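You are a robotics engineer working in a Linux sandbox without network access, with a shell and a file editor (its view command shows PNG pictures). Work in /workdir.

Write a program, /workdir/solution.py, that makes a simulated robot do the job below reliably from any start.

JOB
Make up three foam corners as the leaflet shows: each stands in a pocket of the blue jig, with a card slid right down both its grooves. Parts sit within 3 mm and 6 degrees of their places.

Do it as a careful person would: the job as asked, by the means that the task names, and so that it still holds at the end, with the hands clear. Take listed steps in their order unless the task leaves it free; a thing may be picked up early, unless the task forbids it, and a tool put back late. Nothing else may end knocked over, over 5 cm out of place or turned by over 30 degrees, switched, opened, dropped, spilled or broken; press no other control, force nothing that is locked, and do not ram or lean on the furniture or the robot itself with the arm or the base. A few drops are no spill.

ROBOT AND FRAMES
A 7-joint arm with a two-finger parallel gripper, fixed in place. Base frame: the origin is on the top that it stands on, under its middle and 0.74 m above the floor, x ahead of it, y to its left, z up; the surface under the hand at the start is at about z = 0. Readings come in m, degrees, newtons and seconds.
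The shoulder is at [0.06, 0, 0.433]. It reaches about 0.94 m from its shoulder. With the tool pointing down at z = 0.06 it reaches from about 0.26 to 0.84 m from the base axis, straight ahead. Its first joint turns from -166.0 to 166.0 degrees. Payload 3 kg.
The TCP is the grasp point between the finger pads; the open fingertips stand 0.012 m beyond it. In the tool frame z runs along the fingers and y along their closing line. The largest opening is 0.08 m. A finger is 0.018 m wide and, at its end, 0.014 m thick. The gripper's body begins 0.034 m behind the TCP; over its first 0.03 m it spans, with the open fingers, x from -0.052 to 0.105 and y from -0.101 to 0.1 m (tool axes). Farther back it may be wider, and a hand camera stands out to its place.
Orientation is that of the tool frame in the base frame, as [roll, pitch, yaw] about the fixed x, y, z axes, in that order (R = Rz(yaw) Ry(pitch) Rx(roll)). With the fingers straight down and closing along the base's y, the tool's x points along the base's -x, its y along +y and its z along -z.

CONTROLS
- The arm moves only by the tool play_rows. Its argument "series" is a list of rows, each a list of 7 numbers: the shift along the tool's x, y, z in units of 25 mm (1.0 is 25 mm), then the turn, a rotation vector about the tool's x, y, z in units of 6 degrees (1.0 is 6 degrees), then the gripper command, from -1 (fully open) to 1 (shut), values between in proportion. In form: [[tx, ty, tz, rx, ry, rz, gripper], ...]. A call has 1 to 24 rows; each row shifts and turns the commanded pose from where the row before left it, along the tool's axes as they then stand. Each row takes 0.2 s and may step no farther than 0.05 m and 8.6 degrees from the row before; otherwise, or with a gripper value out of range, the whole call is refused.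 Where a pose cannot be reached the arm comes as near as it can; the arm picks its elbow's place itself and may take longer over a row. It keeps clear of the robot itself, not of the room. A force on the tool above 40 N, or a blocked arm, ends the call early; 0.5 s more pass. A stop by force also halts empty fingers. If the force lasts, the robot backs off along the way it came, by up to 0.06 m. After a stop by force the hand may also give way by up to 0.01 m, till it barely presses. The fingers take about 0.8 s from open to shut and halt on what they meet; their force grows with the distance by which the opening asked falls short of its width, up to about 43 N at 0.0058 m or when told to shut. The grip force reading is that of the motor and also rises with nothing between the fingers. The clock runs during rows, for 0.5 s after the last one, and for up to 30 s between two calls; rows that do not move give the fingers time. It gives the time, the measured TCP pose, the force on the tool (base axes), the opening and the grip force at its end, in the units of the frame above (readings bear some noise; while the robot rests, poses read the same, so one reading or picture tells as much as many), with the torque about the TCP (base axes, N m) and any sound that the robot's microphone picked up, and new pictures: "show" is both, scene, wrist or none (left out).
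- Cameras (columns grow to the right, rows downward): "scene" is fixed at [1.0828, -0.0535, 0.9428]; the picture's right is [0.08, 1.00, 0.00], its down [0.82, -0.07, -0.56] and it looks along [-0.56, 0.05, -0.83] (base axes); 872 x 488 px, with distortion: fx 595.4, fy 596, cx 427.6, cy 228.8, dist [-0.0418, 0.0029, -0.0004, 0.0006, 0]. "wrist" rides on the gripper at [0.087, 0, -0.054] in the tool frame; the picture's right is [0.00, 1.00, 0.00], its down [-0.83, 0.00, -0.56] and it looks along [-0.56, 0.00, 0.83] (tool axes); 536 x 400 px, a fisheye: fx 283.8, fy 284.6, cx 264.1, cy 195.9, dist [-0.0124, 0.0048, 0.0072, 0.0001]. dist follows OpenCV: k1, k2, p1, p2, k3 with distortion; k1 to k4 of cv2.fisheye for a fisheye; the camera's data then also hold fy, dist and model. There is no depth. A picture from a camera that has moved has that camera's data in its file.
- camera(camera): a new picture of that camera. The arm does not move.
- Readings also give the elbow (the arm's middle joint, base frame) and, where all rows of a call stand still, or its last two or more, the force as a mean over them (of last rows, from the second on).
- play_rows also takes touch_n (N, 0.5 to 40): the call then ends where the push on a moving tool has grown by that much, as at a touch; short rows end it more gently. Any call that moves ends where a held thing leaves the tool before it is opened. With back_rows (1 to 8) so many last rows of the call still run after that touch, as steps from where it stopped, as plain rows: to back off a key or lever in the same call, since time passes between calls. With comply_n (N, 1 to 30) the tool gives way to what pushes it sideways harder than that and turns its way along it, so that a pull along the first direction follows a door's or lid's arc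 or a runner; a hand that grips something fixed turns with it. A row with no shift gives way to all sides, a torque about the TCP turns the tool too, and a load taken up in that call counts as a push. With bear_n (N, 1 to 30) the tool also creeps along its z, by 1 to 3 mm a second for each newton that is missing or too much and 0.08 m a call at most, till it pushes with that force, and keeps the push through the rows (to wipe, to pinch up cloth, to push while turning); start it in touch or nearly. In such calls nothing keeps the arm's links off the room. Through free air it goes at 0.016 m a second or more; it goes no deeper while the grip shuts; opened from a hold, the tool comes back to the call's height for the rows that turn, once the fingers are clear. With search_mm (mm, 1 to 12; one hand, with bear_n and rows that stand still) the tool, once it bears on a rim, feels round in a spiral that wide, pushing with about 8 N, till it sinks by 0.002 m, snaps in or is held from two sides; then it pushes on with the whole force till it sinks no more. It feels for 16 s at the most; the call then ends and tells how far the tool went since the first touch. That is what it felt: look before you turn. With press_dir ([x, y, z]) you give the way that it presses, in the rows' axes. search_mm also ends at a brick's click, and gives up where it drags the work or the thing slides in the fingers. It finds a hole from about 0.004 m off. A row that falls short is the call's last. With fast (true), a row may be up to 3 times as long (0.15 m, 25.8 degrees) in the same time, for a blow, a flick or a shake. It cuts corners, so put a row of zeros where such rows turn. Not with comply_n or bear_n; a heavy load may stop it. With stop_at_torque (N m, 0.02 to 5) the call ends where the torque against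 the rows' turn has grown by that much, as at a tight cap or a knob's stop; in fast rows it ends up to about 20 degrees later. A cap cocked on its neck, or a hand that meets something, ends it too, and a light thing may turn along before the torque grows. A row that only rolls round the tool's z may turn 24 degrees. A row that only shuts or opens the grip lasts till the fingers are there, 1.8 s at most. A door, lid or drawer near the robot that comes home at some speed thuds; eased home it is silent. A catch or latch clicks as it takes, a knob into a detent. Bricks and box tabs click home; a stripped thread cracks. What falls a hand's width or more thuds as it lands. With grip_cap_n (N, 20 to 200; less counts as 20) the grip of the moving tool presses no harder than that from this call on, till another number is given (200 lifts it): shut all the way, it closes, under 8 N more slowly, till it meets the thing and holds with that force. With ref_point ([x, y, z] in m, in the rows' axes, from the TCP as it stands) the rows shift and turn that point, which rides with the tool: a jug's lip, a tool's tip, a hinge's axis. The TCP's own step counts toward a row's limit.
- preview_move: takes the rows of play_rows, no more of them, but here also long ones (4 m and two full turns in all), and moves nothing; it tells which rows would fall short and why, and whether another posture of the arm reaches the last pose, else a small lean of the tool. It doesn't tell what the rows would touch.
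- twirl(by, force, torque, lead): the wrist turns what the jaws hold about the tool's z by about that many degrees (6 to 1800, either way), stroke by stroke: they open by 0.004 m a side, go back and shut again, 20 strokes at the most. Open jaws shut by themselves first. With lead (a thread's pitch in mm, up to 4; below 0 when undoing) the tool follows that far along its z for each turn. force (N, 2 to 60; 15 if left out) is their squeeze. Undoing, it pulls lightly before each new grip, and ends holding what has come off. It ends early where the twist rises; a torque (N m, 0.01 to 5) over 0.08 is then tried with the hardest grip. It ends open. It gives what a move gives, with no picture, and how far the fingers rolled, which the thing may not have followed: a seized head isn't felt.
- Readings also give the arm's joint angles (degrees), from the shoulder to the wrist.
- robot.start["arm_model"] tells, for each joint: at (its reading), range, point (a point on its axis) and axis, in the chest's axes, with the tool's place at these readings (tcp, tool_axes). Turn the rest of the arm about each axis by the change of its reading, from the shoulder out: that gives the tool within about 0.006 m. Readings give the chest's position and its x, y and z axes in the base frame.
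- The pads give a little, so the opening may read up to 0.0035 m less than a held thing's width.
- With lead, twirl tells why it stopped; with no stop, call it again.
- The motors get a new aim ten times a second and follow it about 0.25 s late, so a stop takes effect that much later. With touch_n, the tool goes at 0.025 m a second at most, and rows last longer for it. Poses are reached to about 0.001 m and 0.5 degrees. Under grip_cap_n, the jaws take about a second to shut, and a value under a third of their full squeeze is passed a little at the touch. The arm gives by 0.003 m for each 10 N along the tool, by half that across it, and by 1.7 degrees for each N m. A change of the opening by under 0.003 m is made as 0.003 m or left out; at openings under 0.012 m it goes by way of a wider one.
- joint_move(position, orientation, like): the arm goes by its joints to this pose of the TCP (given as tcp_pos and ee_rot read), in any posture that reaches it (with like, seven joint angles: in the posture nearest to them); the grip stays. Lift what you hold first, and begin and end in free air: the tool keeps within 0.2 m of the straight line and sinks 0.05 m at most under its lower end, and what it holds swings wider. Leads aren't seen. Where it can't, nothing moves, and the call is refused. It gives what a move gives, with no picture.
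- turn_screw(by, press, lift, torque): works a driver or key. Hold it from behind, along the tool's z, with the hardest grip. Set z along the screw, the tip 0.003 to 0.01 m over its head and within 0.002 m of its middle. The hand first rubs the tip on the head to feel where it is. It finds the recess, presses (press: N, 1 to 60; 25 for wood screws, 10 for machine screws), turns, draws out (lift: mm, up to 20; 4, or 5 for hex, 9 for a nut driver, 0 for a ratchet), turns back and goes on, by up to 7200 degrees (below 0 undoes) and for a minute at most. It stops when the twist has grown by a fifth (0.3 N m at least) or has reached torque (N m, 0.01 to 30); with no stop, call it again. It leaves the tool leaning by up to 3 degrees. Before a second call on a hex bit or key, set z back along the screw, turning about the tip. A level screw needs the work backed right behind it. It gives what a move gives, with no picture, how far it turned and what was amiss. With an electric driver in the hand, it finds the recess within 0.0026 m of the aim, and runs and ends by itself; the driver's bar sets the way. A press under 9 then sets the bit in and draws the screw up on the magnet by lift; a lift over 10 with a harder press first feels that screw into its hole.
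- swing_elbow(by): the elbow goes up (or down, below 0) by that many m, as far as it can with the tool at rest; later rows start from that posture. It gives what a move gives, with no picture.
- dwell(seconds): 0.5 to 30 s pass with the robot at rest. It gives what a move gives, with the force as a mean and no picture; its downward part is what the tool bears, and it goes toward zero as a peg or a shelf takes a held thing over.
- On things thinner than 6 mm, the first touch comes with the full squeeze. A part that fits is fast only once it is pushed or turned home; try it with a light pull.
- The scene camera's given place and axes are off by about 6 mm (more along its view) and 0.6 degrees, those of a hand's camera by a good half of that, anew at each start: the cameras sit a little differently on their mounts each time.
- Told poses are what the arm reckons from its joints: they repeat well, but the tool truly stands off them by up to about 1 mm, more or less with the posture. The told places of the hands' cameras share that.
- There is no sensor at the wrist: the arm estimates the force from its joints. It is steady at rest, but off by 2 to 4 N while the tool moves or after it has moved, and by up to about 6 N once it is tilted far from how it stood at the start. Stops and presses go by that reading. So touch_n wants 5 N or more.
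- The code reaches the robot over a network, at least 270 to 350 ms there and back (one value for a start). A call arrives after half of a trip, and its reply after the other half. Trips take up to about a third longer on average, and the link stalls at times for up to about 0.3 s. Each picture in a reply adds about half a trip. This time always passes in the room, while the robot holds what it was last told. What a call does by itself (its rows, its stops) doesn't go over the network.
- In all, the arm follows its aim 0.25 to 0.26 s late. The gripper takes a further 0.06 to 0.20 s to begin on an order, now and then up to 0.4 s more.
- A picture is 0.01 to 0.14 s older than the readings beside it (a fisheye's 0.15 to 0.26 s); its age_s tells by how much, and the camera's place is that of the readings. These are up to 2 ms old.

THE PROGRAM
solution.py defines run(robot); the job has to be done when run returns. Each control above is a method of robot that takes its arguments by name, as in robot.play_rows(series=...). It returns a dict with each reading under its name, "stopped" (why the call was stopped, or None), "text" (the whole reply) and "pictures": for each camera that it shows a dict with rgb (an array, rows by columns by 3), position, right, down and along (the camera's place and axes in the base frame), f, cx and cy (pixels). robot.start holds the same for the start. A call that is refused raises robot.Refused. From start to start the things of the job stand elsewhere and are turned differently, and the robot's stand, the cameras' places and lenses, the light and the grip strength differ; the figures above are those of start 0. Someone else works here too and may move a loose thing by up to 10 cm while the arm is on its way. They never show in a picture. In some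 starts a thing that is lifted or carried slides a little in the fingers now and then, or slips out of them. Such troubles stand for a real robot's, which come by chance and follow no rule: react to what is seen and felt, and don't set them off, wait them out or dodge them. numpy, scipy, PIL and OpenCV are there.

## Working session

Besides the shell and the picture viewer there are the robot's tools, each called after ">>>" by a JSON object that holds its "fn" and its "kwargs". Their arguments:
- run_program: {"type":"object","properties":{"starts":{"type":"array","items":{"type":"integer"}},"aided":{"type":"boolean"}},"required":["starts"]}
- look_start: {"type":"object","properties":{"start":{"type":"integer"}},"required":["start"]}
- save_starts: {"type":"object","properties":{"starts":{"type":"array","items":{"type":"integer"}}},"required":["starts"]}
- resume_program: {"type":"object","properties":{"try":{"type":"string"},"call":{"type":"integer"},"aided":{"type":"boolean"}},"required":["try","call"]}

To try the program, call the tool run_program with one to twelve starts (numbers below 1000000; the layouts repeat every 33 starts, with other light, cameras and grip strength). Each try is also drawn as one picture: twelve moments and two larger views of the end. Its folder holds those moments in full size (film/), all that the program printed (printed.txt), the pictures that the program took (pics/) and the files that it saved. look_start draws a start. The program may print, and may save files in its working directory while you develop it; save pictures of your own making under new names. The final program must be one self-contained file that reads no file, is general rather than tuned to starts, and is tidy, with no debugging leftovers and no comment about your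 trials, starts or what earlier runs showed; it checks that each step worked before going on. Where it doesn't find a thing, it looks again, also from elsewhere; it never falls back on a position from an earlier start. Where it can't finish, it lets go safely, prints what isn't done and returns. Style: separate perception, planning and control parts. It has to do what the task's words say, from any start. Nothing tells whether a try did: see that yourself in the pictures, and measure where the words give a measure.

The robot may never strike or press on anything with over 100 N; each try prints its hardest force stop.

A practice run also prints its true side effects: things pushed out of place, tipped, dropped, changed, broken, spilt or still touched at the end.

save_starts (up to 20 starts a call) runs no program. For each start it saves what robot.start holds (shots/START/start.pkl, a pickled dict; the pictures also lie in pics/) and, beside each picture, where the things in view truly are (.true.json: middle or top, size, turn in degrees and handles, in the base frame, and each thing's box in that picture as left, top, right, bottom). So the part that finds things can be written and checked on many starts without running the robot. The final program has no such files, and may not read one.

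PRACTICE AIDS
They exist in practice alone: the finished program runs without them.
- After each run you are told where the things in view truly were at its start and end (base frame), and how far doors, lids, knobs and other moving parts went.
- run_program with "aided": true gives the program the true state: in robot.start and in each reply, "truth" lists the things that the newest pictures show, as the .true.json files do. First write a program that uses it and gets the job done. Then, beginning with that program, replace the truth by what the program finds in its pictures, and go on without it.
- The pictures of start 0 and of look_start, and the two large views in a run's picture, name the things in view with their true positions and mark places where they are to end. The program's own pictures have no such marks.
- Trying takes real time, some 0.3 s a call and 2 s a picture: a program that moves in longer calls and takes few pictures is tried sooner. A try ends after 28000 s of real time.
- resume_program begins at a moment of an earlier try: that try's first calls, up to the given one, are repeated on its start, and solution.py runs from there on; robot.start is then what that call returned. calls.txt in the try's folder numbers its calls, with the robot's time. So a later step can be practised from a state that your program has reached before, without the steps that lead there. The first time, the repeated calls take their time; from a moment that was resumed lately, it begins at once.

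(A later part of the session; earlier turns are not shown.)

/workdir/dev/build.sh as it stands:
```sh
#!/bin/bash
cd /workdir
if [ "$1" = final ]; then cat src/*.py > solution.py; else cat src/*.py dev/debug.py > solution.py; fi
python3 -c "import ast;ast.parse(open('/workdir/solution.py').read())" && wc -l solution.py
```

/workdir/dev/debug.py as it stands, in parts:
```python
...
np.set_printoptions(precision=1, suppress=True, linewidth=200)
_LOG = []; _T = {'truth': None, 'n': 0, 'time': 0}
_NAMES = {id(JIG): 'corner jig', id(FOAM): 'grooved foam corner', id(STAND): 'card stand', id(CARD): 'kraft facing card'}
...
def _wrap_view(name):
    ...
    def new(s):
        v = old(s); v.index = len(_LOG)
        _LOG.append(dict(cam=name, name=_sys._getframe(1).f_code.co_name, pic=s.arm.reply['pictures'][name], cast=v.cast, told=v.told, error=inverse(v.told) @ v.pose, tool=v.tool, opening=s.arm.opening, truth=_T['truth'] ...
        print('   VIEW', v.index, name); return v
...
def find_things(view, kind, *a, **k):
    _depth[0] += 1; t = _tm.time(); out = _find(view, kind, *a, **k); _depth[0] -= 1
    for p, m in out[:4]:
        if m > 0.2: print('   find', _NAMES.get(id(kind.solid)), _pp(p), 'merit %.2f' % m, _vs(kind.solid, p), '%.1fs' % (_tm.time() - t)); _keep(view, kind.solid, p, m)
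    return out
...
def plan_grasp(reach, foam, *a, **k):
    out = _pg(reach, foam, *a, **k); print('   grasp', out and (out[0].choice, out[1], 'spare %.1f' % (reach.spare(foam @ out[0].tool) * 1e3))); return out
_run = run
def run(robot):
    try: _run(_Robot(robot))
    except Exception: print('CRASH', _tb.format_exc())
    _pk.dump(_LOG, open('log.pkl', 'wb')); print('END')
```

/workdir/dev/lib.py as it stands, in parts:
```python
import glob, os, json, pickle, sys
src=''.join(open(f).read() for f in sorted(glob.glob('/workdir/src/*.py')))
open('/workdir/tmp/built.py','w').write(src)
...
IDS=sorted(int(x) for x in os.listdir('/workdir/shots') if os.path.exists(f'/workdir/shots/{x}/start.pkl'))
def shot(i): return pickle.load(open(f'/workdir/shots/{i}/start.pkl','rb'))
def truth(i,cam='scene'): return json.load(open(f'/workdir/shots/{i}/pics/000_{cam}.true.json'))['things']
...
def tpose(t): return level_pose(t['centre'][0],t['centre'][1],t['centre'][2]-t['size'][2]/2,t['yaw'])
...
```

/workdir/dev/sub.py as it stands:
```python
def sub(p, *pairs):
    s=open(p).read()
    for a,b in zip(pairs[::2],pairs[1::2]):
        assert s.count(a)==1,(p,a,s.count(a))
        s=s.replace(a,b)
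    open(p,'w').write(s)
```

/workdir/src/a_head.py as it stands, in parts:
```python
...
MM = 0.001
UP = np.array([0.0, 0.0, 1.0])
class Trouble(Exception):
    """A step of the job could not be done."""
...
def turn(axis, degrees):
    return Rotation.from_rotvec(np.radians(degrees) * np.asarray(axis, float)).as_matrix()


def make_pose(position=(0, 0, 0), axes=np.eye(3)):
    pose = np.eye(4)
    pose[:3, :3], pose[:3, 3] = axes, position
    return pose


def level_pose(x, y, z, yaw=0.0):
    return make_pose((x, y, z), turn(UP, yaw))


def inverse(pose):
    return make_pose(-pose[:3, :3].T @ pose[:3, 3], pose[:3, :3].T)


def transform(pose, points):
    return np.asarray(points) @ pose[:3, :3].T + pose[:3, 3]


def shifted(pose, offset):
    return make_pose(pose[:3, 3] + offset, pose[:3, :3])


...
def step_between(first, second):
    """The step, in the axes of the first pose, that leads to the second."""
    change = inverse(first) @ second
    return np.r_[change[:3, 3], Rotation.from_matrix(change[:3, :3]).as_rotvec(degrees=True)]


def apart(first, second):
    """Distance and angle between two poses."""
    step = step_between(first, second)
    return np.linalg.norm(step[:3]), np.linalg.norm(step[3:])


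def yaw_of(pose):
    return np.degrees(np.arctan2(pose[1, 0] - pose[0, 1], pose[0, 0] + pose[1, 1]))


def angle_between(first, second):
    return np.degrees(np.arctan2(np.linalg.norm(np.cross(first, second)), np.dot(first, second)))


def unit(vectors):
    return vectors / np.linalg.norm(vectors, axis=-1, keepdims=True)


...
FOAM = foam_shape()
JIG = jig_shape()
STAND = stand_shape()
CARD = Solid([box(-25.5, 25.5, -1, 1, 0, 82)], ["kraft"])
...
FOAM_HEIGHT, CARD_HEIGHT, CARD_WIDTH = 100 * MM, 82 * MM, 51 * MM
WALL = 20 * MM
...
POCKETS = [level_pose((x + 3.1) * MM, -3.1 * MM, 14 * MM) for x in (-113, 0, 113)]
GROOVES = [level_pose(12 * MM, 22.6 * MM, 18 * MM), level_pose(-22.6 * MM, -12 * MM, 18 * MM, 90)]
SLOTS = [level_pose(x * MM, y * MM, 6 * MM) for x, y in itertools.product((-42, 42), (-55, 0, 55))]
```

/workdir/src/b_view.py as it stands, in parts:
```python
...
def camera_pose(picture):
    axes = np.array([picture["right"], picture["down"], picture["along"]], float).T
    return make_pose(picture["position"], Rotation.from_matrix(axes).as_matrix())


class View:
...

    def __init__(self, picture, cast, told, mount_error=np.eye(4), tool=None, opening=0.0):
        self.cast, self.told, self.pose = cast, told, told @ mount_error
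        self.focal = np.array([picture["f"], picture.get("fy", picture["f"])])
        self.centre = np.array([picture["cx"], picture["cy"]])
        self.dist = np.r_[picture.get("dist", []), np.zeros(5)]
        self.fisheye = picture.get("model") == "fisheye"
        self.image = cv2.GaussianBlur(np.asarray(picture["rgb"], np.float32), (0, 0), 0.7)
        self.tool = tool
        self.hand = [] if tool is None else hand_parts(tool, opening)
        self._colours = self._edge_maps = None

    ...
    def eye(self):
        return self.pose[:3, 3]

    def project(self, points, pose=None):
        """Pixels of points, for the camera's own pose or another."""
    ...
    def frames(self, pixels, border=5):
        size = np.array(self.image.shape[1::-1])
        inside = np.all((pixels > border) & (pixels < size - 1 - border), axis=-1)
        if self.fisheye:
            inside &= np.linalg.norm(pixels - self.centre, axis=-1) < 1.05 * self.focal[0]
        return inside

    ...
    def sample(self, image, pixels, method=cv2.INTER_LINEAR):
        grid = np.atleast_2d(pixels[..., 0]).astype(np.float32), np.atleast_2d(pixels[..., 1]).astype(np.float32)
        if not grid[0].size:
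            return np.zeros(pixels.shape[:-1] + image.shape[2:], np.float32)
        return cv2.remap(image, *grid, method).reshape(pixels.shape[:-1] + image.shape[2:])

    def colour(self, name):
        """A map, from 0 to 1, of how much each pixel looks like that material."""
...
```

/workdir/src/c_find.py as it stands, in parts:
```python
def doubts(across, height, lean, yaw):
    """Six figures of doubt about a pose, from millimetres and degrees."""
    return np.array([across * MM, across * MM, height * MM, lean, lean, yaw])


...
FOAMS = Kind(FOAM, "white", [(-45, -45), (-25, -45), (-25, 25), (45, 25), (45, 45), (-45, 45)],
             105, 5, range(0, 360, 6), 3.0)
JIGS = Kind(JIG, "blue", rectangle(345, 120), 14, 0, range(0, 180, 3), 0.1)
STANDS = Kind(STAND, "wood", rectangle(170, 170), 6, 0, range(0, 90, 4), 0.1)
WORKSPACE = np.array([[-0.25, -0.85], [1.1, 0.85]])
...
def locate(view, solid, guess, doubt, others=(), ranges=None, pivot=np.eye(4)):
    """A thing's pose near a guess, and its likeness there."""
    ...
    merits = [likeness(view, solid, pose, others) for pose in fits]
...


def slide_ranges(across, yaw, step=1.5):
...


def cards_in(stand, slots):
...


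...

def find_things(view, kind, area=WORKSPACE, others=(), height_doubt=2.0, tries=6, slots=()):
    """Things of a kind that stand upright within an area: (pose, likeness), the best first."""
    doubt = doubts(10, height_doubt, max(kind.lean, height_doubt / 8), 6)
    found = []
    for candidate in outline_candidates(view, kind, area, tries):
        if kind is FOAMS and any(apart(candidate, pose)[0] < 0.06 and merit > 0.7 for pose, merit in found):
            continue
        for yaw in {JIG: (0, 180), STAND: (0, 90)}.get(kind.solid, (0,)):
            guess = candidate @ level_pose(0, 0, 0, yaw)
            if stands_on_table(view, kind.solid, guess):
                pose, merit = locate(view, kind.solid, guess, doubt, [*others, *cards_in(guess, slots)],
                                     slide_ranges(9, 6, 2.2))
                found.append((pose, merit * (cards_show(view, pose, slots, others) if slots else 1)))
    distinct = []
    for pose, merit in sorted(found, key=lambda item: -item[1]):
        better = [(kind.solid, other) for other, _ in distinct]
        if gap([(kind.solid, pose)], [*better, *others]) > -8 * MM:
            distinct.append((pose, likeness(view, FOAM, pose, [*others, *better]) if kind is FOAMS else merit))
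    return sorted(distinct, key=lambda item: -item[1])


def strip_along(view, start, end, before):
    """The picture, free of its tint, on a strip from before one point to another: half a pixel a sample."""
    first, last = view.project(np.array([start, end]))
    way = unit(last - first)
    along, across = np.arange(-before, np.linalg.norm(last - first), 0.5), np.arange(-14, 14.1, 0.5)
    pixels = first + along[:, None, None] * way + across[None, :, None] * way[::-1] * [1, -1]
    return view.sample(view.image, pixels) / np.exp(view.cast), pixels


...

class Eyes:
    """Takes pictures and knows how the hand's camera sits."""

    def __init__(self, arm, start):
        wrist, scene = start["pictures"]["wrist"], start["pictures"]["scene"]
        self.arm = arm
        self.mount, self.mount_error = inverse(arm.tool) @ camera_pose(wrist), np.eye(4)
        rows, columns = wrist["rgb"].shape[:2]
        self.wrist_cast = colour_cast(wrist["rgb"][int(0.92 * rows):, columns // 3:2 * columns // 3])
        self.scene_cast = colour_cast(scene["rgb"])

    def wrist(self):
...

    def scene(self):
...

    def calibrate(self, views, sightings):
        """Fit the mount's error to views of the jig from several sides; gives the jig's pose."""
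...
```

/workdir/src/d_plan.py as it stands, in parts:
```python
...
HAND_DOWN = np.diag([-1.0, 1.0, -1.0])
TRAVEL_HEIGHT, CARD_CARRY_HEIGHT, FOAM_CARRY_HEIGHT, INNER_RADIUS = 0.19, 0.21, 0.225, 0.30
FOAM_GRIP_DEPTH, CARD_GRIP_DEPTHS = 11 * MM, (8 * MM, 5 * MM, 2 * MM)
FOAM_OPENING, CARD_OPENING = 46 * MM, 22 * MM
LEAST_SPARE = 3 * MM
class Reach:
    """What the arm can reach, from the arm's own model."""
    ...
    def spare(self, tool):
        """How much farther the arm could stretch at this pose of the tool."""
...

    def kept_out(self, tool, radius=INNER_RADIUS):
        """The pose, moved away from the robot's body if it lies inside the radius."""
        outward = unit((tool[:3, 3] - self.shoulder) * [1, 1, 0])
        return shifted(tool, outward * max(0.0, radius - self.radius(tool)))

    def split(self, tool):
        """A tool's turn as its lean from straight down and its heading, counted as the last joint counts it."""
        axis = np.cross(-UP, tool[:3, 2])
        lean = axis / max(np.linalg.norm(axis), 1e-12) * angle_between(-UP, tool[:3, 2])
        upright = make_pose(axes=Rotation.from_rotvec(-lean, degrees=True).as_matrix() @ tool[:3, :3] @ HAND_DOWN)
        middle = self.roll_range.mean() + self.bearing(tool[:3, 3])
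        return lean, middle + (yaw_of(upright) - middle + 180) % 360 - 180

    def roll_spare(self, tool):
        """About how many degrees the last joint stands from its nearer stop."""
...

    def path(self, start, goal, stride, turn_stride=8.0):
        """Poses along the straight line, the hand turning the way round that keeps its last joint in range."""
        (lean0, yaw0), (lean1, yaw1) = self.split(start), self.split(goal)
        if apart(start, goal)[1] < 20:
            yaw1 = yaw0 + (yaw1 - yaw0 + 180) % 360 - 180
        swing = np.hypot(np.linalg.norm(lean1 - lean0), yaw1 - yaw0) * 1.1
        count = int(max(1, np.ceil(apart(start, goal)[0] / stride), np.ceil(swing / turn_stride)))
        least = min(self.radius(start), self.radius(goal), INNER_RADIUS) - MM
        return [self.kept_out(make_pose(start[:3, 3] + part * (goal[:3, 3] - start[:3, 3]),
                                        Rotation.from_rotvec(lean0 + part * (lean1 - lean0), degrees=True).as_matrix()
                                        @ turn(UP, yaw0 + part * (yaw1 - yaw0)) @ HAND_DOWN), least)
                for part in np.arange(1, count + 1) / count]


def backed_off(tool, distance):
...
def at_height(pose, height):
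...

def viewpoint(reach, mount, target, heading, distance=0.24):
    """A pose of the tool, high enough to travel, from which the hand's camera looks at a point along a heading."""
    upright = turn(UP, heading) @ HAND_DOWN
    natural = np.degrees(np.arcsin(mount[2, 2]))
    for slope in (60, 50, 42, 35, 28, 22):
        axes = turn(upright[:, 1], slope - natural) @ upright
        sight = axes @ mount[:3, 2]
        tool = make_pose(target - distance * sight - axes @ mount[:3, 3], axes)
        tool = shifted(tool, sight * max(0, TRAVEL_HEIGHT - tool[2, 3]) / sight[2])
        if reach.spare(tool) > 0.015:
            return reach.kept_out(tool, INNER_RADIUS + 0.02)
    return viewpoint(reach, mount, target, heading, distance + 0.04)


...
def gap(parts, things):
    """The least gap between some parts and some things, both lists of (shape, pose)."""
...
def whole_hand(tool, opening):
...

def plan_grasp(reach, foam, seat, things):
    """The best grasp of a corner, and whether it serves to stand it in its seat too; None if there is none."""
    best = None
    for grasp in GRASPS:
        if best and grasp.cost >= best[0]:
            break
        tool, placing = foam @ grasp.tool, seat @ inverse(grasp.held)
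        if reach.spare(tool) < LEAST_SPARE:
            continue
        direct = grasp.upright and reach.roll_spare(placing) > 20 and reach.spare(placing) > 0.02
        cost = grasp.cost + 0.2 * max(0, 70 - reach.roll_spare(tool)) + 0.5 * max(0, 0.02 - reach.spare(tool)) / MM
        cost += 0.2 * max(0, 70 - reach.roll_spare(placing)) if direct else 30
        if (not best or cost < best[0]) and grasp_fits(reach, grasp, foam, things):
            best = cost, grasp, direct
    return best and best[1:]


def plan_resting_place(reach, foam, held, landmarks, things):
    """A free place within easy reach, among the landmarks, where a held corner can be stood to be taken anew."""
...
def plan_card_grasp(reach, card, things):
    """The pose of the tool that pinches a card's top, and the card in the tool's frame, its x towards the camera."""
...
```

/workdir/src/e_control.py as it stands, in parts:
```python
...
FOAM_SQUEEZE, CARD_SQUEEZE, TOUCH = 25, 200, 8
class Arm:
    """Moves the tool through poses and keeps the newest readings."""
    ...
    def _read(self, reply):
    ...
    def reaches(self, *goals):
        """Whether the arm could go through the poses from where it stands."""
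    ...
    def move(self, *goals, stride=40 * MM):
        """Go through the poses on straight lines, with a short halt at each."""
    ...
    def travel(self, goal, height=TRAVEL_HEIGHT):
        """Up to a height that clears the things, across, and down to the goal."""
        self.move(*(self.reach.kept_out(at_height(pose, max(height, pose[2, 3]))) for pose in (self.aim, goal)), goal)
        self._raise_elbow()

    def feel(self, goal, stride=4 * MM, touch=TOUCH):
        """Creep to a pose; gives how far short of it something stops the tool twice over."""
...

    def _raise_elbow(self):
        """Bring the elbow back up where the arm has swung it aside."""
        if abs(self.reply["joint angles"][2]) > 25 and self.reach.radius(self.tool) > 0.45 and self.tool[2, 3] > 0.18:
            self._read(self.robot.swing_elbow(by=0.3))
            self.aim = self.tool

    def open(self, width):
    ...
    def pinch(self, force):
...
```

```bash
cd /workdir && python3 - <<'EOF'
exec(open('dev/sub.py').read())
# ---- perception
sub('src/b_view.py',
'''    def __init__(self, picture, cast, told, mount_error=np.eye(4), tool=None, opening=0.0):
        self.cast, self.told, self.pose = cast, told, told @ mount_error
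''','''    def __init__(self, picture, cast, told, mount_error=None, tool=None, opening=0.0):
        self.cast, self.told, self.calibrated = cast, told, mount_error is not None
        self.pose = told @ mount_error if self.calibrated else told
''')
sub('src/c_find.py',
'''def find_things(view, kind, area=WORKSPACE, others=(), height_doubt=2.0, tries=6, slots=()):
    """Things of a kind that stand upright within an area: (pose, likeness), the best first."""
''','''def find_things(view, kind, area=WORKSPACE, others=(), tries=6, slots=()):
    """Things of a kind that stand upright within an area: (pose, likeness), the best first."""
    height_doubt = 2.0 if view.calibrated else 8.0
''',
'''inverse(arm.tool) @ camera_pose(wrist), np.eye(4)''','''inverse(arm.tool) @ camera_pose(wrist), None''',
'''class Eyes:''','''def card_stands_proud(view, foam, groove):
    """How far the card in a groove stands above its place; None if no card shows there."""
    heights = np.arange(30, 170) * MM
    points = np.array([[[x * MM, MM, z] for z in heights] for x in (-8, -4, 0, 4, 8)])
    pixels = view.project(transform(foam @ GROOVES[groove], points))
    kraft = (view.sample(view.colour("kraft"), pixels) * view.frames(pixels)).mean(axis=0) - 0.5
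    if kraft[(heights > 0.06) & (heights < 0.075)].mean() < 0.2:
        return None
    return heights[np.cumsum(kraft).argmax()] - CARD_HEIGHT


class Eyes:''')
# ---- planning
sub('src/d_plan.py',
'''TRAVEL_HEIGHT, CARD_CARRY_HEIGHT, FOAM_CARRY_HEIGHT, INNER_RADIUS = 0.19, 0.21, 0.225, 0.30
''','''TRAVEL_HEIGHT, CARRY_HEIGHT, SEARCH_HEIGHT, INNER_RADIUS = 0.19, 0.225, 0.32, 0.36
''',
'''    def path(self, start''','''    def plain_posture(self, tool):
        """Rough joint angles for a pose, with the elbow straight up."""
        bearing = self.bearing(tool[:3, 3])
        return [bearing, 0.0, 0.0, 130.0, 0.0, 50.0, bearing - self.split(tool)[1]]

    def path(self, start''',
'''def viewpoint(reach, mount, target, heading, distance=0.24):
    """A pose of the tool, high enough to travel, from which the hand's camera looks at a point along a heading."""
    upright = turn(UP, heading) @ HAND_DOWN
    natural = np.degrees(np.arcsin(mount[2, 2]))
    for slope in (60, 50, 42, 35, 28, 22):
        axes = turn(upright[:, 1], slope - natural) @ upright
        sight = axes @ mount[:3, 2]
        tool = make_pose(target - distance * sight - axes @ mount[:3, 3], axes)
        tool = shifted(tool, sight * max(0, TRAVEL_HEIGHT - tool[2, 3]) / sight[2])
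        if reach.spare(tool) > 0.015:
            return reach.kept_out(tool, INNER_RADIUS + 0.02)
    return viewpoint(reach, mount, target, heading, distance + 0.04)
''','''def viewpoint(reach, mount, target, heading, height, slope=60):
    """A pose of the tool at a height from which the hand's camera looks down a slope at a point, along a heading."""
    natural = np.degrees(np.arcsin(mount[2, 2]))
    outward = heading + (reach.bearing(target) - heading + 180) % 360 - 180
    options = itertools.product(np.linspace(heading, outward, 7), range(slope, 14, -7))
    for way, tilt in sorted(options, key=lambda option: abs(option[0] - heading) - 2 * option[1]):
        upright = turn(UP, way) @ HAND_DOWN
        axes = turn(upright[:, 1], tilt - natural) @ upright
        sight, tool = axes @ mount[:3, 2], make_pose(target - axes @ mount[:3, 3], axes)
        tool = reach.kept_out(shifted(tool, sight * (height - tool[2, 3]) / sight[2]))
        if reach.spare(tool) > 0.015 and reach.roll_spare(tool) > 15:
            return tool
    raise Trouble("that place is too far away to look at")
''',
'''        cost += 0.2 * max(0, 70 - reach.roll_spare(placing)) if direct else 30
''','''        cramp = 0.2 * max(0, 70 - reach.roll_spare(placing)) + 0.5 * max(0, 0.34 - reach.radius(placing)) / MM
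        cost += min(cramp, 29) if direct else 30
''')
# ---- control
sub('src/e_control.py',
'''        self.move(*(self.reach.kept_out(at_height(pose, max(height, pose[2, 3]))) for pose in (self.aim, goal)), goal)
        self._raise_elbow()
''','''        above, over = (self.reach.kept_out(at_height(pose, max(height, pose[2, 3]))) for pose in (self.aim, goal))
        if self.reach.radius(self.aim) < INNER_RADIUS or self._wound():
            self.move(above)
            self._unwind()
            above = self.aim
        self.move(above, over, goal)
''',
'''    def _raise_elbow(self):
        """Bring the elbow back up where the arm has swung it aside."""
        if abs(self.reply["joint angles"][2]) > 25 and self.reach.radius(self.tool) > 0.45 and self.tool[2, 3] > 0.18:
            self._read(self.robot.swing_elbow(by=0.3))
            self.aim = self.tool
''','''    def _wound(self):
        shoulder, upper_arm = self.reply["joint angles"][1:3]
        return abs(upper_arm) > 65 or abs(upper_arm) > 30 and shoulder > 25

    def _unwind(self):
        """Bring the elbow back up, high over the table, if the arm has swung it aside near its body."""
        if self._wound():
            pose = self.reach.kept_out(at_height(self.aim, 0.4), 0.45)
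            pose = make_pose(pose[:3, 3] - (self.reach.radius(pose) - 0.45) * self.reach.outward(pose), pose[:3, :3])
            self.move(pose)
            angles = Rotation.from_matrix(pose[:3, :3]).as_euler("xyz", degrees=True)
            try:
                self._read(self.robot.joint_move(position=pose[:3, 3].tolist(), orientation=angles.tolist(),
                                                 like=np.array(self.reach.plain_posture(pose)).tolist()))
            except self.robot.Refused:
                self._read(self.robot.swing_elbow(by=0.3))
            self.aim = self.tool
''')
sub('src/d_plan.py',
'''    def kept_out(self, tool, radius=INNER_RADIUS):
        """The pose, moved away from the robot's body if it lies inside the radius."""
        outward = unit((tool[:3, 3] - self.shoulder) * [1, 1, 0])
        return shifted(tool, outward * max(0.0, radius - self.radius(tool)))
''','''    def at_radius(self, tool, radius):
        return shifted(tool, unit((tool[:3, 3] - self.shoulder) * [1, 1, 0]) * (radius - self.radius(tool)))

    def kept_out(self, tool, radius=INNER_RADIUS):
        """The pose, moved away from the robot's body if it lies inside the radius."""
        return self.at_radius(tool, max(radius, self.radius(tool)))
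''')
sub('src/e_control.py',
'''            pose = self.reach.kept_out(at_height(self.aim, 0.4), 0.45)
            pose = make_pose(pose[:3, 3] - (self.reach.radius(pose) - 0.45) * self.reach.outward(pose), pose[:3, :3])
''','''            pose = self.reach.at_radius(at_height(self.aim, 0.4), 0.45)
''')
EOF
cat > src/f_scout.py <<'EOF'


# ======================================================================================
# Keeping track of the things
# ======================================================================================

SURE, LIKELY, POSSIBLE = 0.68, 0.55, 0.35


def around(pose, radius):
    return pose[:2, 3] + np.array([[-radius], [radius]])


def levelled(pose):
    return level_pose(*pose[:2, 3], 0, yaw_of(pose))


class World:
    """What is known of where the things are."""

    def __init__(self):
        self.jig = self.stand = None
        self.loose, self.vacated, self.seated, self.faced = [], [], {}, set()
        self.stocked = set(range(len(SLOTS)))

    def things(self, *but):
        """The known things as (shape, pose), without those at the given poses."""
        things = [(JIG, self.jig), (STAND, self.stand)]
        things += [(FOAM, pose) for pose in [*self.loose, *self.seated.values()]]
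        things += [(CARD, self.seated[pocket] @ GROOVES[groove]) for pocket, groove in self.faced]
        things += [] if self.stand is None else cards_in(self.stand, self.stocked)
        return [(solid, pose) for solid, pose in things if pose is not None and all(pose is not b for b in but)]

    def seat(self, pocket):
        return self.jig @ POCKETS[pocket]

    def landmarks(self):
        return [pose for pose in (self.jig, self.stand, *self.loose, *self.vacated) if pose is not None]


class Scout:
    """Moves the hand's camera about to find the things, and notes them in the world."""

    def __init__(self, arm, reach, eyes, world):
        self.arm, self.reach, self.eyes, self.world = arm, reach, eyes, world

    def look_at(self, pose, swing=0, height=SEARCH_HEIGHT, slope=60):
        """A view of a place, along the line from the robot turned by the swing."""
        heading = self.reach.bearing(pose[:3, 3]) + swing
        self.arm.travel(viewpoint(self.reach, self.eyes.mount, pose[:3, 3], heading, height, slope), height)
        return self.eyes.wrist()

    def overviews(self):
        """Views of the whole table from both cameras, with the arm at one place after another."""
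        known = self.world.landmarks() or [self.arm.tool]
        middle = np.mean([self.reach.bearing(pose[:3, 3]) for pose in known])
        for bearing, radius in ((0, 0.6), (35, 0.45), (-35, 0.65), (0, 0.8)):
            place = make_pose(self.reach.shoulder * [1, 1, 0] + turn(UP, middle + bearing)[:, 0] * radius)
            yield self.look_at(place, height=0.42)
            yield self.eyes.scene()

    def seek(self, find, hints, name):
        """Look at each hint, then at whatever the views from elsewhere suggest, till the thing shows clearly."""
        suggested = (pose for view in self.overviews() for pose, merit in find(view, WORKSPACE)[:2] if merit > POSSIBLE)
        tried = []
        for hint in itertools.chain(hints, suggested):
            looks = sum(apart(hint, other)[0] < 0.05 for other in tried)
            if looks < 3 and self.reach.radius(hint) < 1.0:
                tried.append(hint)
                found = find(self.look_at(hint, (0, 70, -70)[looks]), around(hint, 0.25))
                clear = [pose for pose, merit in found if merit > (LIKELY if looks == 2 else SURE)]
                if clear:
                    return clear
        raise Trouble(f"{name} is nowhere to be seen")

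    def survey(self):
        """Find the jig, learn from it how the hand's camera sits, and find the stand and the corners."""
        first = self.eyes.scene()
        self.arm.move(at_height(self.arm.aim, max(self.arm.aim[2, 3], SEARCH_HEIGHT)))
        rough = self.seek(self.jigs, [pose for pose, _ in self.jigs(first, WORKSPACE)[:1]], "the jig")[0]
        views, sightings = [], []
        for swing, height in ((-60, 0.26), (20, 0.19), (100, 0.26), (170, 0.19), (-20, 0.26), (60, 0.19)):
            if len(views) < 4:
                axes = turn(UP, self.reach.bearing(rough[:3, 3]) + swing) @ HAND_DOWN
                self.arm.travel(self.reach.kept_out(make_pose([*rough[:2, 3], height], axes)))
                view = self.eyes.wrist()
                for jig, merit in self.jigs(view, around(rough, 0.25))[:1]:
                    if merit > SURE and all(apart(jig, other)[0] < 0.025 for other in sightings[-1:]):
                        views, sightings = views + [view], sightings + [jig]
                    elif merit > SURE:
                        views, sightings, rough = [view], [jig], jig
        if len(views) < 3:
            raise Trouble("the jig doesn't show from enough sides")
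        self.world.jig = self.eyes.calibrate(views, sightings)
        self.world.loose = [pose for pose, merit in self.corners(first, WORKSPACE) if merit > SURE][:len(POCKETS)]
        self.find_stand([pose for pose, merit in self.stands(first, WORKSPACE)[:1] if merit > POSSIBLE])

    def jigs(self, view, area):
        return find_things(view, JIGS, area, tries=6 if area is WORKSPACE else 2)

    def stands(self, view, area):
        others = [thing for thing in self.world.things(self.world.stand) if thing[0] is not CARD]
        return find_things(view, STANDS, area, others, slots=self.world.stocked)

    def corners(self, view, area):
        return find_things(view, FOAMS, area, self.world.things(*self.world.loose), 16 if area is WORKSPACE else 10)

    def find_stand(self, hints):
        """Find the stand, turned so that its slots keep their numbers."""
        before, stand = self.world.stand, levelled(self.seek(self.stands, hints, "the card stand")[0])
        if before is not None and apart(before, stand)[1] > 90:
            stand = stand @ level_pose(0, 0, 0, 180)
        self.world.stand = stand

    def find_jig(self):
        """Find the jig anew, and let the corners in it follow."""
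        world = self.world
        jig = levelled(self.seek(self.jigs, [world.jig], "the jig")[0])
        world.seated = {pocket: jig @ inverse(world.jig) @ foam for pocket, foam in world.seated.items()}
        world.jig = jig

    def find_corners(self):
        """Find loose corners; gives those just seen, the nearest first."""
        world = self.world
        found = self.seek(self.corners, sorted(world.loose, key=self.reach.radius), "a loose corner")
        unseen = [pose for pose in world.loose if all(apart(pose, other)[0] > 0.12 for other in found)]
        world.loose = (found + unseen)[:len(POCKETS) - len(world.seated)]
        return sorted(found[:len(world.loose)], key=self.reach.radius)

    def confirm(self, view, solid, pose, doubt, held=(), least=LIKELY):
        """The pose of a known thing as a view shows it; None if it isn't there."""
        others = [*self.world.things(pose), *held]
        pose, merit = locate(view, solid, pose, doubt, others, slide_ranges(6, 4))
        return pose if merit > least else None
EOF
git mv -f src/f_job.py src/g_job.py 2>/dev/null || mv src/f_job.py src/g_job.py
cat > src/g_job.py <<'EOF'


# ======================================================================================
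# The job
# ======================================================================================

TRIES = 5
PLACE_TOLERANCE, TURN_TOLERANCE, PROUD_TOLERANCE = 2.2 * MM, 4.0, 4 * MM
OVER_NEIGHBOURS, OVER_FENCES = 112 * MM, 24 * MM
CARD_HOVER, CARD_LIFT, LONGEST_SHIFT = 0.115, 0.178, 0.13


class Job:
    """The steps of the job. Each checks its outcome and raises Trouble where that isn't right."""

    def __init__(self, robot):
        self.reach, self.world = Reach(robot.start), World()
        self.arm = Arm(robot, self.reach)
        self.eyes = Eyes(self.arm, robot.start)
        self.scout = Scout(self.arm, self.reach, self.eyes, self.world)
        self.held = self.in_hand = None
        self.stand_shift = np.zeros(3)

    def insist(self, step, *arguments):
        """Do a step, trying again from a safe height where it goes wrong; gives whether it worked."""
        for _ in range(TRIES):
            try:
                step(*arguments)
                return True
            except Trouble as trouble:
                print(f"Setback: {trouble}.")
                self.withdraw()
        return False

    def withdraw(self):
        if not self.holds():
            self.held = None
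        try:
            if self.arm.aim[2, 3] < TRAVEL_HEIGHT:
                self.arm.move(shifted(self.arm.aim, 0.04 * UP), stride=10 * MM)
            self.arm.travel(self.reach.kept_out(at_height(self.arm.aim, max(self.arm.aim[2, 3], CARRY_HEIGHT))))
        except Trouble:
            pass

    # ---- Holding

    def holds(self):
        return self.held is not None and self.arm.opening > (WALL / 2 if self.held is FOAM else 0.35 * MM)

    def take(self, solid, in_hand):
        self.arm.pinch(FOAM_SQUEEZE if solid is FOAM else CARD_SQUEEZE)
        self.held, self.in_hand = solid, in_hand

    def look_with_load(self):
        """A view from the hand, and the held thing as it shows there."""
        view = self.eyes.wrist()
        if not self.holds():
            raise Trouble("the fingers hold nothing")
        fit = fit_held_corner if self.held is FOAM else fit_held_card
        pose = fit(view, view.tool @ self.in_hand)
        if pose is not None:
            self.in_hand = inverse(view.tool) @ pose
        return view, [(self.held, view.tool @ self.in_hand)]

    def tool_for(self, pose, height=0.0):
        """The pose of the tool that puts the held thing at a height above a pose."""
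        return shifted(pose, height * UP) @ inverse(self.in_hand)

    def release(self):
        self.arm.open(FOAM_OPENING if self.held is FOAM else 10 * MM)
        self.held = None
        self.arm.move(backed_off(self.arm.aim, 0.045), stride=20 * MM)

    # ---- Corners

    def grip_corner(self, foam, grasp):
        """Pinch a corner's wall; gives where the corner stood."""
        self.arm.open(FOAM_OPENING)
        self.arm.travel(backed_off(foam @ grasp.tool, 0.05))
        foam = self.scout.confirm(self.eyes.wrist(), FOAM, foam, doubts(4, 2, 2, 3))
        if foam is None:
            raise Trouble("the corner isn't where it was")
        self.arm.move(backed_off(foam @ grasp.tool, 0.035))
        if self.arm.feel(foam @ grasp.tool) > 3 * MM:
            raise Trouble("the fingers met something on the way to the corner")
        self.take(FOAM, grasp.held)
        return foam

    def pick_corner(self, seat):
        world = self.world
        for foam in self.scout.find_corners():
            grasp = plan_grasp(self.reach, foam, seat, world.things(foam))
            if grasp is not None:
                break
        else:
            raise Trouble("no loose corner can be gripped")
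        world.vacated.append(self.grip_corner(foam, grasp))
        world.loose = [pose for pose in world.loose if pose is not foam]
        self.arm.move(shifted(self.arm.aim, 0.02 * UP), stride=10 * MM)
        self.arm.move(self.reach.within(at_height(self.arm.aim, CARRY_HEIGHT)), stride=25 * MM)
        self.look_with_load()

    def rest_corner(self):
        """Stand the held corner on a free place, to take it again with a better grasp."""
        world = self.world
        place = plan_resting_place(self.reach, self.arm.aim @ self.in_hand, self.in_hand,
                                   [world.jig, *world.vacated[:3]], world.things())
        if place is None:
            raise Trouble("there is no free place to stand the corner on")
        self.arm.travel(self.tool_for(place, 0.02), CARRY_HEIGHT)
        self.look_with_load()
        self.arm.feel(self.tool_for(place, -7 * MM), 2 * MM)
        world.loose.append(self.arm.tool @ self.in_hand)
        self.release()

    def lower_corner(self, pocket, heights):
        """Bring the held corner down into a pocket, looking at both at each height, and let it go there."""
        world = self.world
        for height in heights:
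            self.arm.move(self.tool_for(world.seat(pocket), height))
            view, load = self.look_with_load()
            jig = self.scout.confirm(view, JIG, world.jig, doubts(3, 1, 0.2, 1), load, POSSIBLE)
            if jig is None:
                self.withdraw()
                self.scout.find_jig()
                raise Trouble("the jig wasn't where it had been")
            world.jig = jig
        self.arm.move(self.tool_for(world.seat(pocket), heights[-1] - 2 * MM))
        self.arm.feel(self.tool_for(world.seat(pocket), -0.5 * MM))
        foam = self.look_with_load()[1][0][1]
        if (foam - world.seat(pocket))[2, 3] > 4 * MM:
            raise Trouble("the corner doesn't go down into its pocket")
        self.release()
        world.seated[pocket] = foam

    def seat_corner(self, pocket):
        world = self.world
        if pocket not in world.seated:
            for _ in range(3):
                if self.held is None:
                    self.pick_corner(world.seat(pocket))
                if can_seat(self.reach, self.tool_for(world.seat(pocket)), world.things()):
                    break
                self.rest_corner()
            else:
                raise Trouble("no grasp of the corner suits its pocket")
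            self.arm.travel(self.tool_for(world.seat(pocket), OVER_NEIGHBOURS), CARRY_HEIGHT)
            self.lower_corner(pocket, (OVER_NEIGHBOURS, OVER_FENCES))
        self.check_corner(pocket)

    def inspect(self, pocket):
        """Look into a seated corner; gives its offset from its place and how far each card stands proud."""
        world = self.world
        foam = world.seated[pocket]
        swing = yaw_of(foam) + 135 - self.reach.bearing(foam[:3, 3])
        view = self.scout.look_at(shifted(foam, 0.05 * UP), swing, TRAVEL_HEIGHT, 50)
        jig = self.scout.confirm(view, JIG, world.jig, doubts(3, 1, 0.2, 1), least=POSSIBLE)
        foam = self.scout.confirm(view, FOAM, foam, doubts(3, 1, 1, 3))
        if jig is None or foam is None:
            raise Trouble("the corner doesn't show in its pocket")
        world.jig, world.seated[pocket] = jig, foam
        return step_between(world.seat(pocket), foam), [card_stands_proud(view, foam, g) for g in range(len(GROOVES))]

    def check_corner(self, pocket):
        offset, _ = self.inspect(pocket)
        print("OFFSET", offset[:3] * 1e3, offset[3:], _)

    # ---- Cards

    def slots_by_radius(self):
        return sorted(self.world.stocked, key=lambda slot: self.reach.radius(self.world.stand @ SLOTS[slot]))

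    def card_grasp(self, stand, slot):
        return plan_card_grasp(self.reach, stand @ SLOTS[slot], [(FOAM, pose) for pose in self.world.seated.values()])

    def gets_at(self, slot, shift):
        """Whether the arm could pinch and lift a card, with the stand shifted."""
        tool = self.card_grasp(shifted(self.world.stand, shift), slot)[0]
        return self.reach.radius(tool) > INNER_RADIUS or self.arm.reaches(
            self.reach.kept_out(at_height(tool, TRAVEL_HEIGHT)), at_height(tool, CARD_HOVER), tool,
            at_height(tool, CARD_LIFT))

    def grip_card(self, slot):
        world = self.world
        self.arm.open(CARD_OPENING)
        self.arm.travel(self.reach.kept_out(at_height(self.card_grasp(world.stand, slot)[0], TRAVEL_HEIGHT)))
        stand = self.scout.confirm(self.eyes.wrist(), STAND, world.stand, doubts(3, 0.5, 0.1, 2), least=0.6)
        if stand is None:
            self.scout.find_stand([world.stand])
            raise Trouble("the card stand wasn't where it had been")
        world.stand = stand
        tool, in_hand = self.card_grasp(stand, slot)
        self.arm.move(at_height(tool, CARD_HOVER))
        if self.arm.feel(tool) > 3 * MM:
            raise Trouble("the fingers met something on the way to the card")
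        self.take(CARD, in_hand)
        if not self.holds():
            world.stocked.remove(slot)
            raise Trouble("the slot holds no card")

    def slide_stand(self, offset):
        """Move the stand by the card that the fingers pinch."""
        self.arm.move(shifted(self.arm.aim, offset), stride=8 * MM)
        self.world.stand, self.stand_shift = shifted(self.world.stand, offset), self.stand_shift + offset

    def make_room(self):
        """Draw the stand away from the robot's body till the hand can get at all its cards."""
        stand, slots = self.world.stand, self.slots_by_radius()
        away = stand[:3, 1] * [1, 1, 0] * np.sign(stand[:3, 1] @ (stand[:3, 3] - self.reach.shoulder))
        shift = 0.0
        for slot in slots[:2]:
            while shift < LONGEST_SHIFT and not self.gets_at(slot, (shift - 4 * MM) * away):
                shift += 0.015
        if shift:
            self.grip_card(slots[-1])
            self.slide_stand((shift + 5 * MM) * away)
            self.release()

    def pick_card(self):
        world = self.world
        if not world.stocked:
            raise Trouble("no card is left in the stand")
        slot = self.slots_by_radius()[0]
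        self.grip_card(slot)
        if len(world.stocked) == 1:
            self.slide_stand(-self.stand_shift)
        self.arm.move(shifted(self.arm.aim, 0.025 * UP), stride=10 * MM)
        lifted = at_height(self.arm.aim, CARD_LIFT if len(world.stocked) > 1 else CARD_HOVER)
        self.arm.move(self.reach.at_radius(lifted, self.reach.radius(lifted) + 0.02), stride=25 * MM)
        if not self.holds():
            raise Trouble("the card has slipped from the fingers")
        world.stocked.remove(slot)

    def insert_card(self, pocket, groove):
        world = self.world
        way = max((GROOVES[groove] @ level_pose(0, 0, 0, flip) for flip in (0, 180)),
                  key=lambda way: self.reach.roll_spare(self.tool_for(world.seated[pocket] @ way)))
        inward = -world.seated[pocket][:3, :3] @ GROOVES[groove][:3, 1]

        def tool_for(height, off_wall=0.0):
            return self.tool_for(shifted(world.seated[pocket] @ way, off_wall * inward), height)

        self.arm.travel(tool_for(0.108, 2 * MM), CARRY_HEIGHT)
        for height in (0.108, 0.089):
            self.arm.move(tool_for(height, 2 * MM))
            view, load = self.look_with_load()
            foam = self.scout.confirm(view, FOAM, world.seated[pocket], doubts(3, 1, 0.4, 2), load)
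            if foam is None:
                raise Trouble("the corner doesn't show in its pocket")
            world.seated[pocket] = foam
        self.arm.move(tool_for(0.086, 2 * MM))
        self.arm.feel(tool_for(0.077, 2 * MM), 2 * MM)
        self.arm.move(tool_for(0.077))
        if (self.arm.feel(tool_for(0.065), 1.5 * MM) > 3 * MM
                or self.arm.feel(at_height(tool_for(0.0), 0.129), 5 * MM) > 3 * MM):
            raise Trouble("the card doesn't go into its groove")
        self.release()
        world.faced.add((pocket, groove))

    def face_wall(self, pocket, groove):
        if (pocket, groove) not in self.world.faced:
            if self.held is None:
                self.pick_card()
            self.insert_card(pocket, groove)
        self.check_corner(pocket)


def run(robot):
    job = Job(robot)
    if job.insist(job.scout.survey):
        job.insist(job.make_room)
        for pocket in range(len(POCKETS)):
            if job.insist(job.seat_corner, pocket):
                for groove in range(len(GROOVES)):
                    job.insist(job.face_wall, pocket, groove)
    job.withdraw()
EOF
python3 - <<'EOF'
exec(open('/workdir/dev/sub.py').read())
import os; os.chdir('/workdir')
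sub('src/c_find.py','''def strip_along(''','''def fit_held_corner(view, foam):
    """A held corner's pose, wherever it has slid between the pads; None if it doesn't show."""
    for across, swing, step in ((10, 12, 1.5), (22, 40, 2.5)):
        ranges = {0: (across * MM, step * MM), 2: (across * MM, step * MM), 4: (swing, step)}
        pose, merit = locate(view, FOAM, foam, doubts(across / 2, across / 2, swing / 4, 2), (), ranges,
                             inverse(foam) @ view.tool)
        if merit > 0.65:
            break
    return pose if merit > 0.4 else None


def strip_along(''')
sub('src/d_plan.py',
'''    def split(self, tool):''','''    def within(self, tool):
        """The pose, drawn in towards the robot as far as the arm needs to reach it."""
        while self.spare(tool) < LEAST_SPARE and self.radius(tool) > INNER_RADIUS:
            tool = self.at_radius(tool, self.radius(tool) - 3 * MM)
        return tool

    def split(self, tool):''',
'''def plan_grasp(reach, foam, seat, things):
    """The best grasp of a corner, and whether it serves to stand it in its seat too; None if there is none."""
''','''def can_seat(reach, tool, things):
    """Whether the tool can take this pose to stand a corner in the jig."""
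    return (angle_between(tool[:3, 2], -UP) < 25 and reach.roll_spare(tool) > 15 and reach.spare(tool) > 0.015
            and gap(whole_hand(tool, FOAM_OPENING), things) > 2 * MM)


def plan_grasp(reach, foam, seat, things):
    """The best grasp of a corner, if possible one that serves to stand it in its seat too; None if there is none."""
''',
'''            best = cost, grasp, direct
    return best and best[1:]''','''            best = cost, grasp
    return best and best[1]''')
sub('dev/debug.py',"print('   grasp', out and (out[0].choice, out[1], 'spare %.1f' % (reach.spare(foam @ out[0].tool) * 1e3)))","print('   grasp', out and (out.choice, 'spare %.1f' % (reach.spare(foam @ out.tool) * 1e3)))",
"for p, m in out[:4]:\n        if m > 0.2:","for p, m in out[:4 if kind is FOAMS else 2]:\n        if m > 0.3:",
"error=inverse(v.told) @ v.pose,","error=(inverse(v.told) @ v.pose) if v.calibrated else None,")
EOF
cat > dev/tplan.py <<'EOF'
exec(open('dev/lib.py').read())
import time
for i in IDS:
    d=shot(i); R=Reach(d); T=truth(i); jig=[tpose(t) for t in T if t['name']=='corner jig'][0]
    F=sorted([tpose(t) for t in T if t['name']=='grooved foam corner'],key=R.radius); s=f'{i:2d}'; t0=time.time()
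    for k,f in enumerate(F):
        things=[(FOAM,p) for p in F[k+1:]]+[(JIG,jig)]+[(FOAM,jig@POCKETS[j]) for j in range(k)]
        g=plan_grasp(R,f,jig@POCKETS[k],things)
        if not g: s+=' | NONE'; continue
        D=can_seat(R,jig@POCKETS[k]@inverse(g.held),things)
        c=g.choice; s+=' | w%d s%2d u%d p%3d k%3d %s sp%3.0f r%.2f'%(c[0],c[1],c[2]*1e3,c[3],c[4],'D' if D else 'R',R.spare(f@g.tool)*1e3,R.radius(jig@POCKETS[k]@inverse(g.held)))
        if not D:
            p=plan_resting_place(R,f,g.held,F+[jig],things); s+=' rest'+('NONE' if p is None else '%.0f'%(apart(p,f)[0]*1e3))
    print(s,'%.1fs'%(time.time()-t0))
EOF
python3 dev/tplan.py; dev/build.sh
```

```text
 0 | w0 s-1 u63 p  0 k  0 D sp113 r0.32 | w1 s 1 u56 p  0 k  0 D sp116 r0.39 | w0 s 1 u56 p  0 k  0 D sp 32 r0.54 0.1s
 1 | w0 s 1 u56 p  0 k  0 D sp161 r0.50 | w0 s 1 u56 p  0 k  0 D sp 94 r0.47 | w1 s 1 u56 p  0 k  0 D sp 62 r0.43 0.0s
 2 | w1 s 1 u56 p  0 k  0 D sp152 r0.42 | w1 s 1 u56 p  0 k  0 D sp 32 r0.47 | w1 s 1 u56 p  0 k  0 D sp 27 r0.54 0.0s
 4 | w0 s 1 u56 p  0 k  0 D sp145 r0.56 | w1 s-1 u56 p  0 k  0 D sp 77 r0.48 | w0 s 1 u56 p -5 k  0 D sp  9 r0.38 0.0s
 5 | w0 s 1 u56 p  0 k  0 D sp 39 r0.56 | w0 s 1 u63 p-10 k  0 D sp  7 r0.50 | w1 s-1 u49 p  0 k 15 D sp  3 r0.52 0.1s
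 6 | w0 s 1 u56 p  0 k  0 D sp 95 r0.56 | w1 s-1 u56 p  0 k  0 D sp 49 r0.48 | w0 s 1 u56 p-35 k  0 R sp  8 r0.39 rest131 0.1s
 7 | w0 s 1 u56 p  0 k  0 D sp 41 r0.59 | w0 s 1 u63 p-10 k  0 D sp  9 r0.49 | w1 s-1 u56 p  5 k 15 D sp  3 r0.48 0.1s
 8 | w0 s 1 u56 p  0 k  0 D sp 73 r0.58 | w0 s 1 u56 p  0 k  0 D sp 19 r0.51 | w1 s 1 u63 p-20 k  0 D sp 15 r0.43 0.1s
 9 | w1 s 1 u56 p  0 k  0 D sp104 r0.39 | w0 s-1 u56 p  0 k  0 D sp 51 r0.45 | w1 s 1 u63 p-25 k  0 R sp  6 r0.54 rest128 0.1s
10 | w0 s 1 u56 p  0 k  0 D sp129 r0.58 | w0 s 1 u56 p  0 k  0 D sp 64 r0.53 | w1 s 1 u56 p  0 k  0 D sp 47 r0.47 0.0s
11 | w1 s 1 u56 p  0 k  0 D sp 53 r0.42 | w0 s-1 u56 p  5 k  0 D sp 16 r0.53 | w1 s 1 u49 p 10 k 15 D sp  8 r0.61 0.1s
12 | w0 s-1 u56 p  0 k  0 D sp 74 r0.43 | w0 s 1 u63 p-25 k  0 R sp  9 r0.49 rest142 | w0 s-1 u49 p-15 k-30 R sp  4 r0.55 rest149 0.2s
13 | w0 s 1 u56 p  0 k  0 D sp107 r0.50 | w0 s 1 u56 p  0 k  0 D sp 32 r0.39 | w1 s-1 u49 p-10 k  0 D sp 19 r0.35 0.1s
14 | w0 s 1 u56 p  0 k  0 D sp 84 r0.50 | w0 s-1 u56 p  0 k  0 D sp 27 r0.48 | w0 s-1 u56 p  0 k-10 D sp 10 r0.48 0.0s
15 | w0 s 1 u56 p  0 k  0 D sp 48 r0.57 | w0 s 1 u56 p-10 k  0 D sp 16 r0.53 | w0 s-1 u56 p-10 k -5 D sp  7 r0.53 0.1s
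16 | w1 s 1 u56 p  0 k  0 D sp 52 r0.52 | w1 s 1 u56 p-35 k-15 R sp  4 r0.56 rest131 | w0 s-1 u56 p  0 k-20 D sp  7 r0.61 0.2s
17 | w0 s 1 u56 p  0 k  0 D sp 38 r0.59 | w1 s 1 u63 p-20 k  0 R sp 17 r0.56 rest108 | w1 s 1 u56 p-40 k-10 R sp  3 r0.48 rest121 0.3s
18 | w0 s 1 u56 p  0 k  0 D sp 99 r0.48 | w1 s 1 u56 p  0 k  0 D sp 30 r0.43 | w0 s 1 u56 p  0 k  0 D sp 27 r0.52 0.0s
19 | w1 s 1 u56 p  0 k  0 D sp 65 r0.43 | w0 s-1 u56 p -5 k -5 D sp  6 r0.58 | w0 s-1 u63 p 10 k  0 D sp  7 r0.70 0.1s
20 | w0 s 1 u56 p  0 k  0 D sp 54 r0.50 | w0 s 1 u63 p-10 k  0 D sp 20 r0.46 | w1 s-1 u56 p  0 k  5 D sp  5 r0.49 0.1s
21 | w0 s 1 u56 p  0 k  0 D sp108 r0.62 | w0 s 1 u56 p  0 k  0 D sp 31 r0.53 | w0 s 1 u63 p -5 k  0 D sp  5 r0.44 0.0s
22 | w1 s 1 u56 p  0 k  0 D sp 60 r0.42 | w0 s-1 u56 p -5 k -5 D sp  3 r0.52 | w0 s 1 u56 p-20 k  0 R sp 15 r0.62 rest105 0.1s
23 | w0 s 1 u56 p  0 k  0 D sp 49 r0.63 | w0 s 1 u63 p-25 k  0 R sp 12 r0.61 rest123 | w0 s-1 u49 p -5 k-25 D sp  6 r0.60 0.2s
24 | w0 s 1 u56 p  0 k  0 D sp101 r0.40 | w0 s 1 u63 p-10 k  0 D sp  5 r0.49 | w0 s-1 u56 p 10 k-15 D sp  5 r0.59 0.1s
25 | w1 s 1 u56 p  0 k  0 D sp 84 r0.40 | w0 s-1 u63 p 10 k  0 D sp 20 r0.49 | w0 s-1 u56 p  5 k  0 D sp  6 r0.58 0.1s
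26 | w0 s 1 u56 p  0 k  0 D sp 85 r0.55 | w1 s-1 u56 p-10 k 15 D sp  4 r0.52 | w1 s-1 u56 p  0 k 25 D sp 11 r0.45 0.1s
27 | w0 s 1 u56 p  0 k  0 D sp101 r0.56 | w1 s-1 u56 p  0 k  0 D sp 25 r0.51 | w1 s 1 u63 p-25 k  0 R sp  4 r0.40 rest103 0.1s
28 | w0 s 1 u56 p  0 k  0 D sp 38 r0.59 | w0 s 1 u63 p-10 k  0 D sp  7 r0.49 | w1 s 1 u63 p-20 k  0 R sp 20 r0.48 rest103 0.2s
29 | w0 s 1 u56 p  0 k  0 D sp 84 r0.56 | w0 s-1 u56 p  0 k  0 D sp 27 r0.45 | w0 s 1 u56 p  0 k  0 D sp 18 r0.35 0.0s
30 | w0 s 1 u56 p  0 k  0 D sp135 r0.51 | w0 s 1 u56 p  0 k  0 D sp 46 r0.42 | w0 s 1 u56 p  0 k  0 D sp 70 r0.35 0.0s
31 | w0 s 1 u56 p  0 k  0 D sp101 r0.55 | w0 s 1 u56 p  0 k  0 D sp 31 r0.46 | w0 s 1 u56 p  0 k  0 D sp 22 r0.39 0.0s
32 | w1 s 1 u56 p  0 k  0 D sp147 r0.32 | w0 s-1 u56 p  0 k  0 D sp113 r0.45 | w1 s 1 u56 p-10 k  0 D sp 18 r0.52 0.1s
36 | w0 s 1 u56 p  0 k  0 D sp 63 r0.60 | w0 s 1 u63 p -5 k  0 D sp 19 r0.56 | w1 s 1 u63 p-10 k -5 D sp  3 r0.50 0.1s
1481 solution.py
```

```bash
cd /workdir && python3 - <<'EOF'
exec(open('/workdir/dev/sub.py').read())
sub('dev/debug.py',"_LOG = [];","""import builtins as _bi
_TRACE = []
def print(*a):
    line = ' '.join(str(x) for x in a); _TRACE.append(line)
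    if line.startswith(('Setback', 'Not done', 'CRASH', 'Done')): _bi.print(_T['n'], line[:1500 if line.startswith('CRASH') else 110])
_LOG = [];""",
"_pk.dump(_LOG, open('log.pkl', 'wb')); print('END')","_pk.dump(_LOG, open('log.pkl', 'wb')); open('trace.txt', 'w').write('\\n'.join(_TRACE) + '\\n')")
EOF
dev/build.sh; df -h /workdir | tail -1; du -sh runs/013_start4
```

```text
1486 solution.py
/dev/vda        252G  1.9G   80G   3% /
103M	runs/013_start4
```

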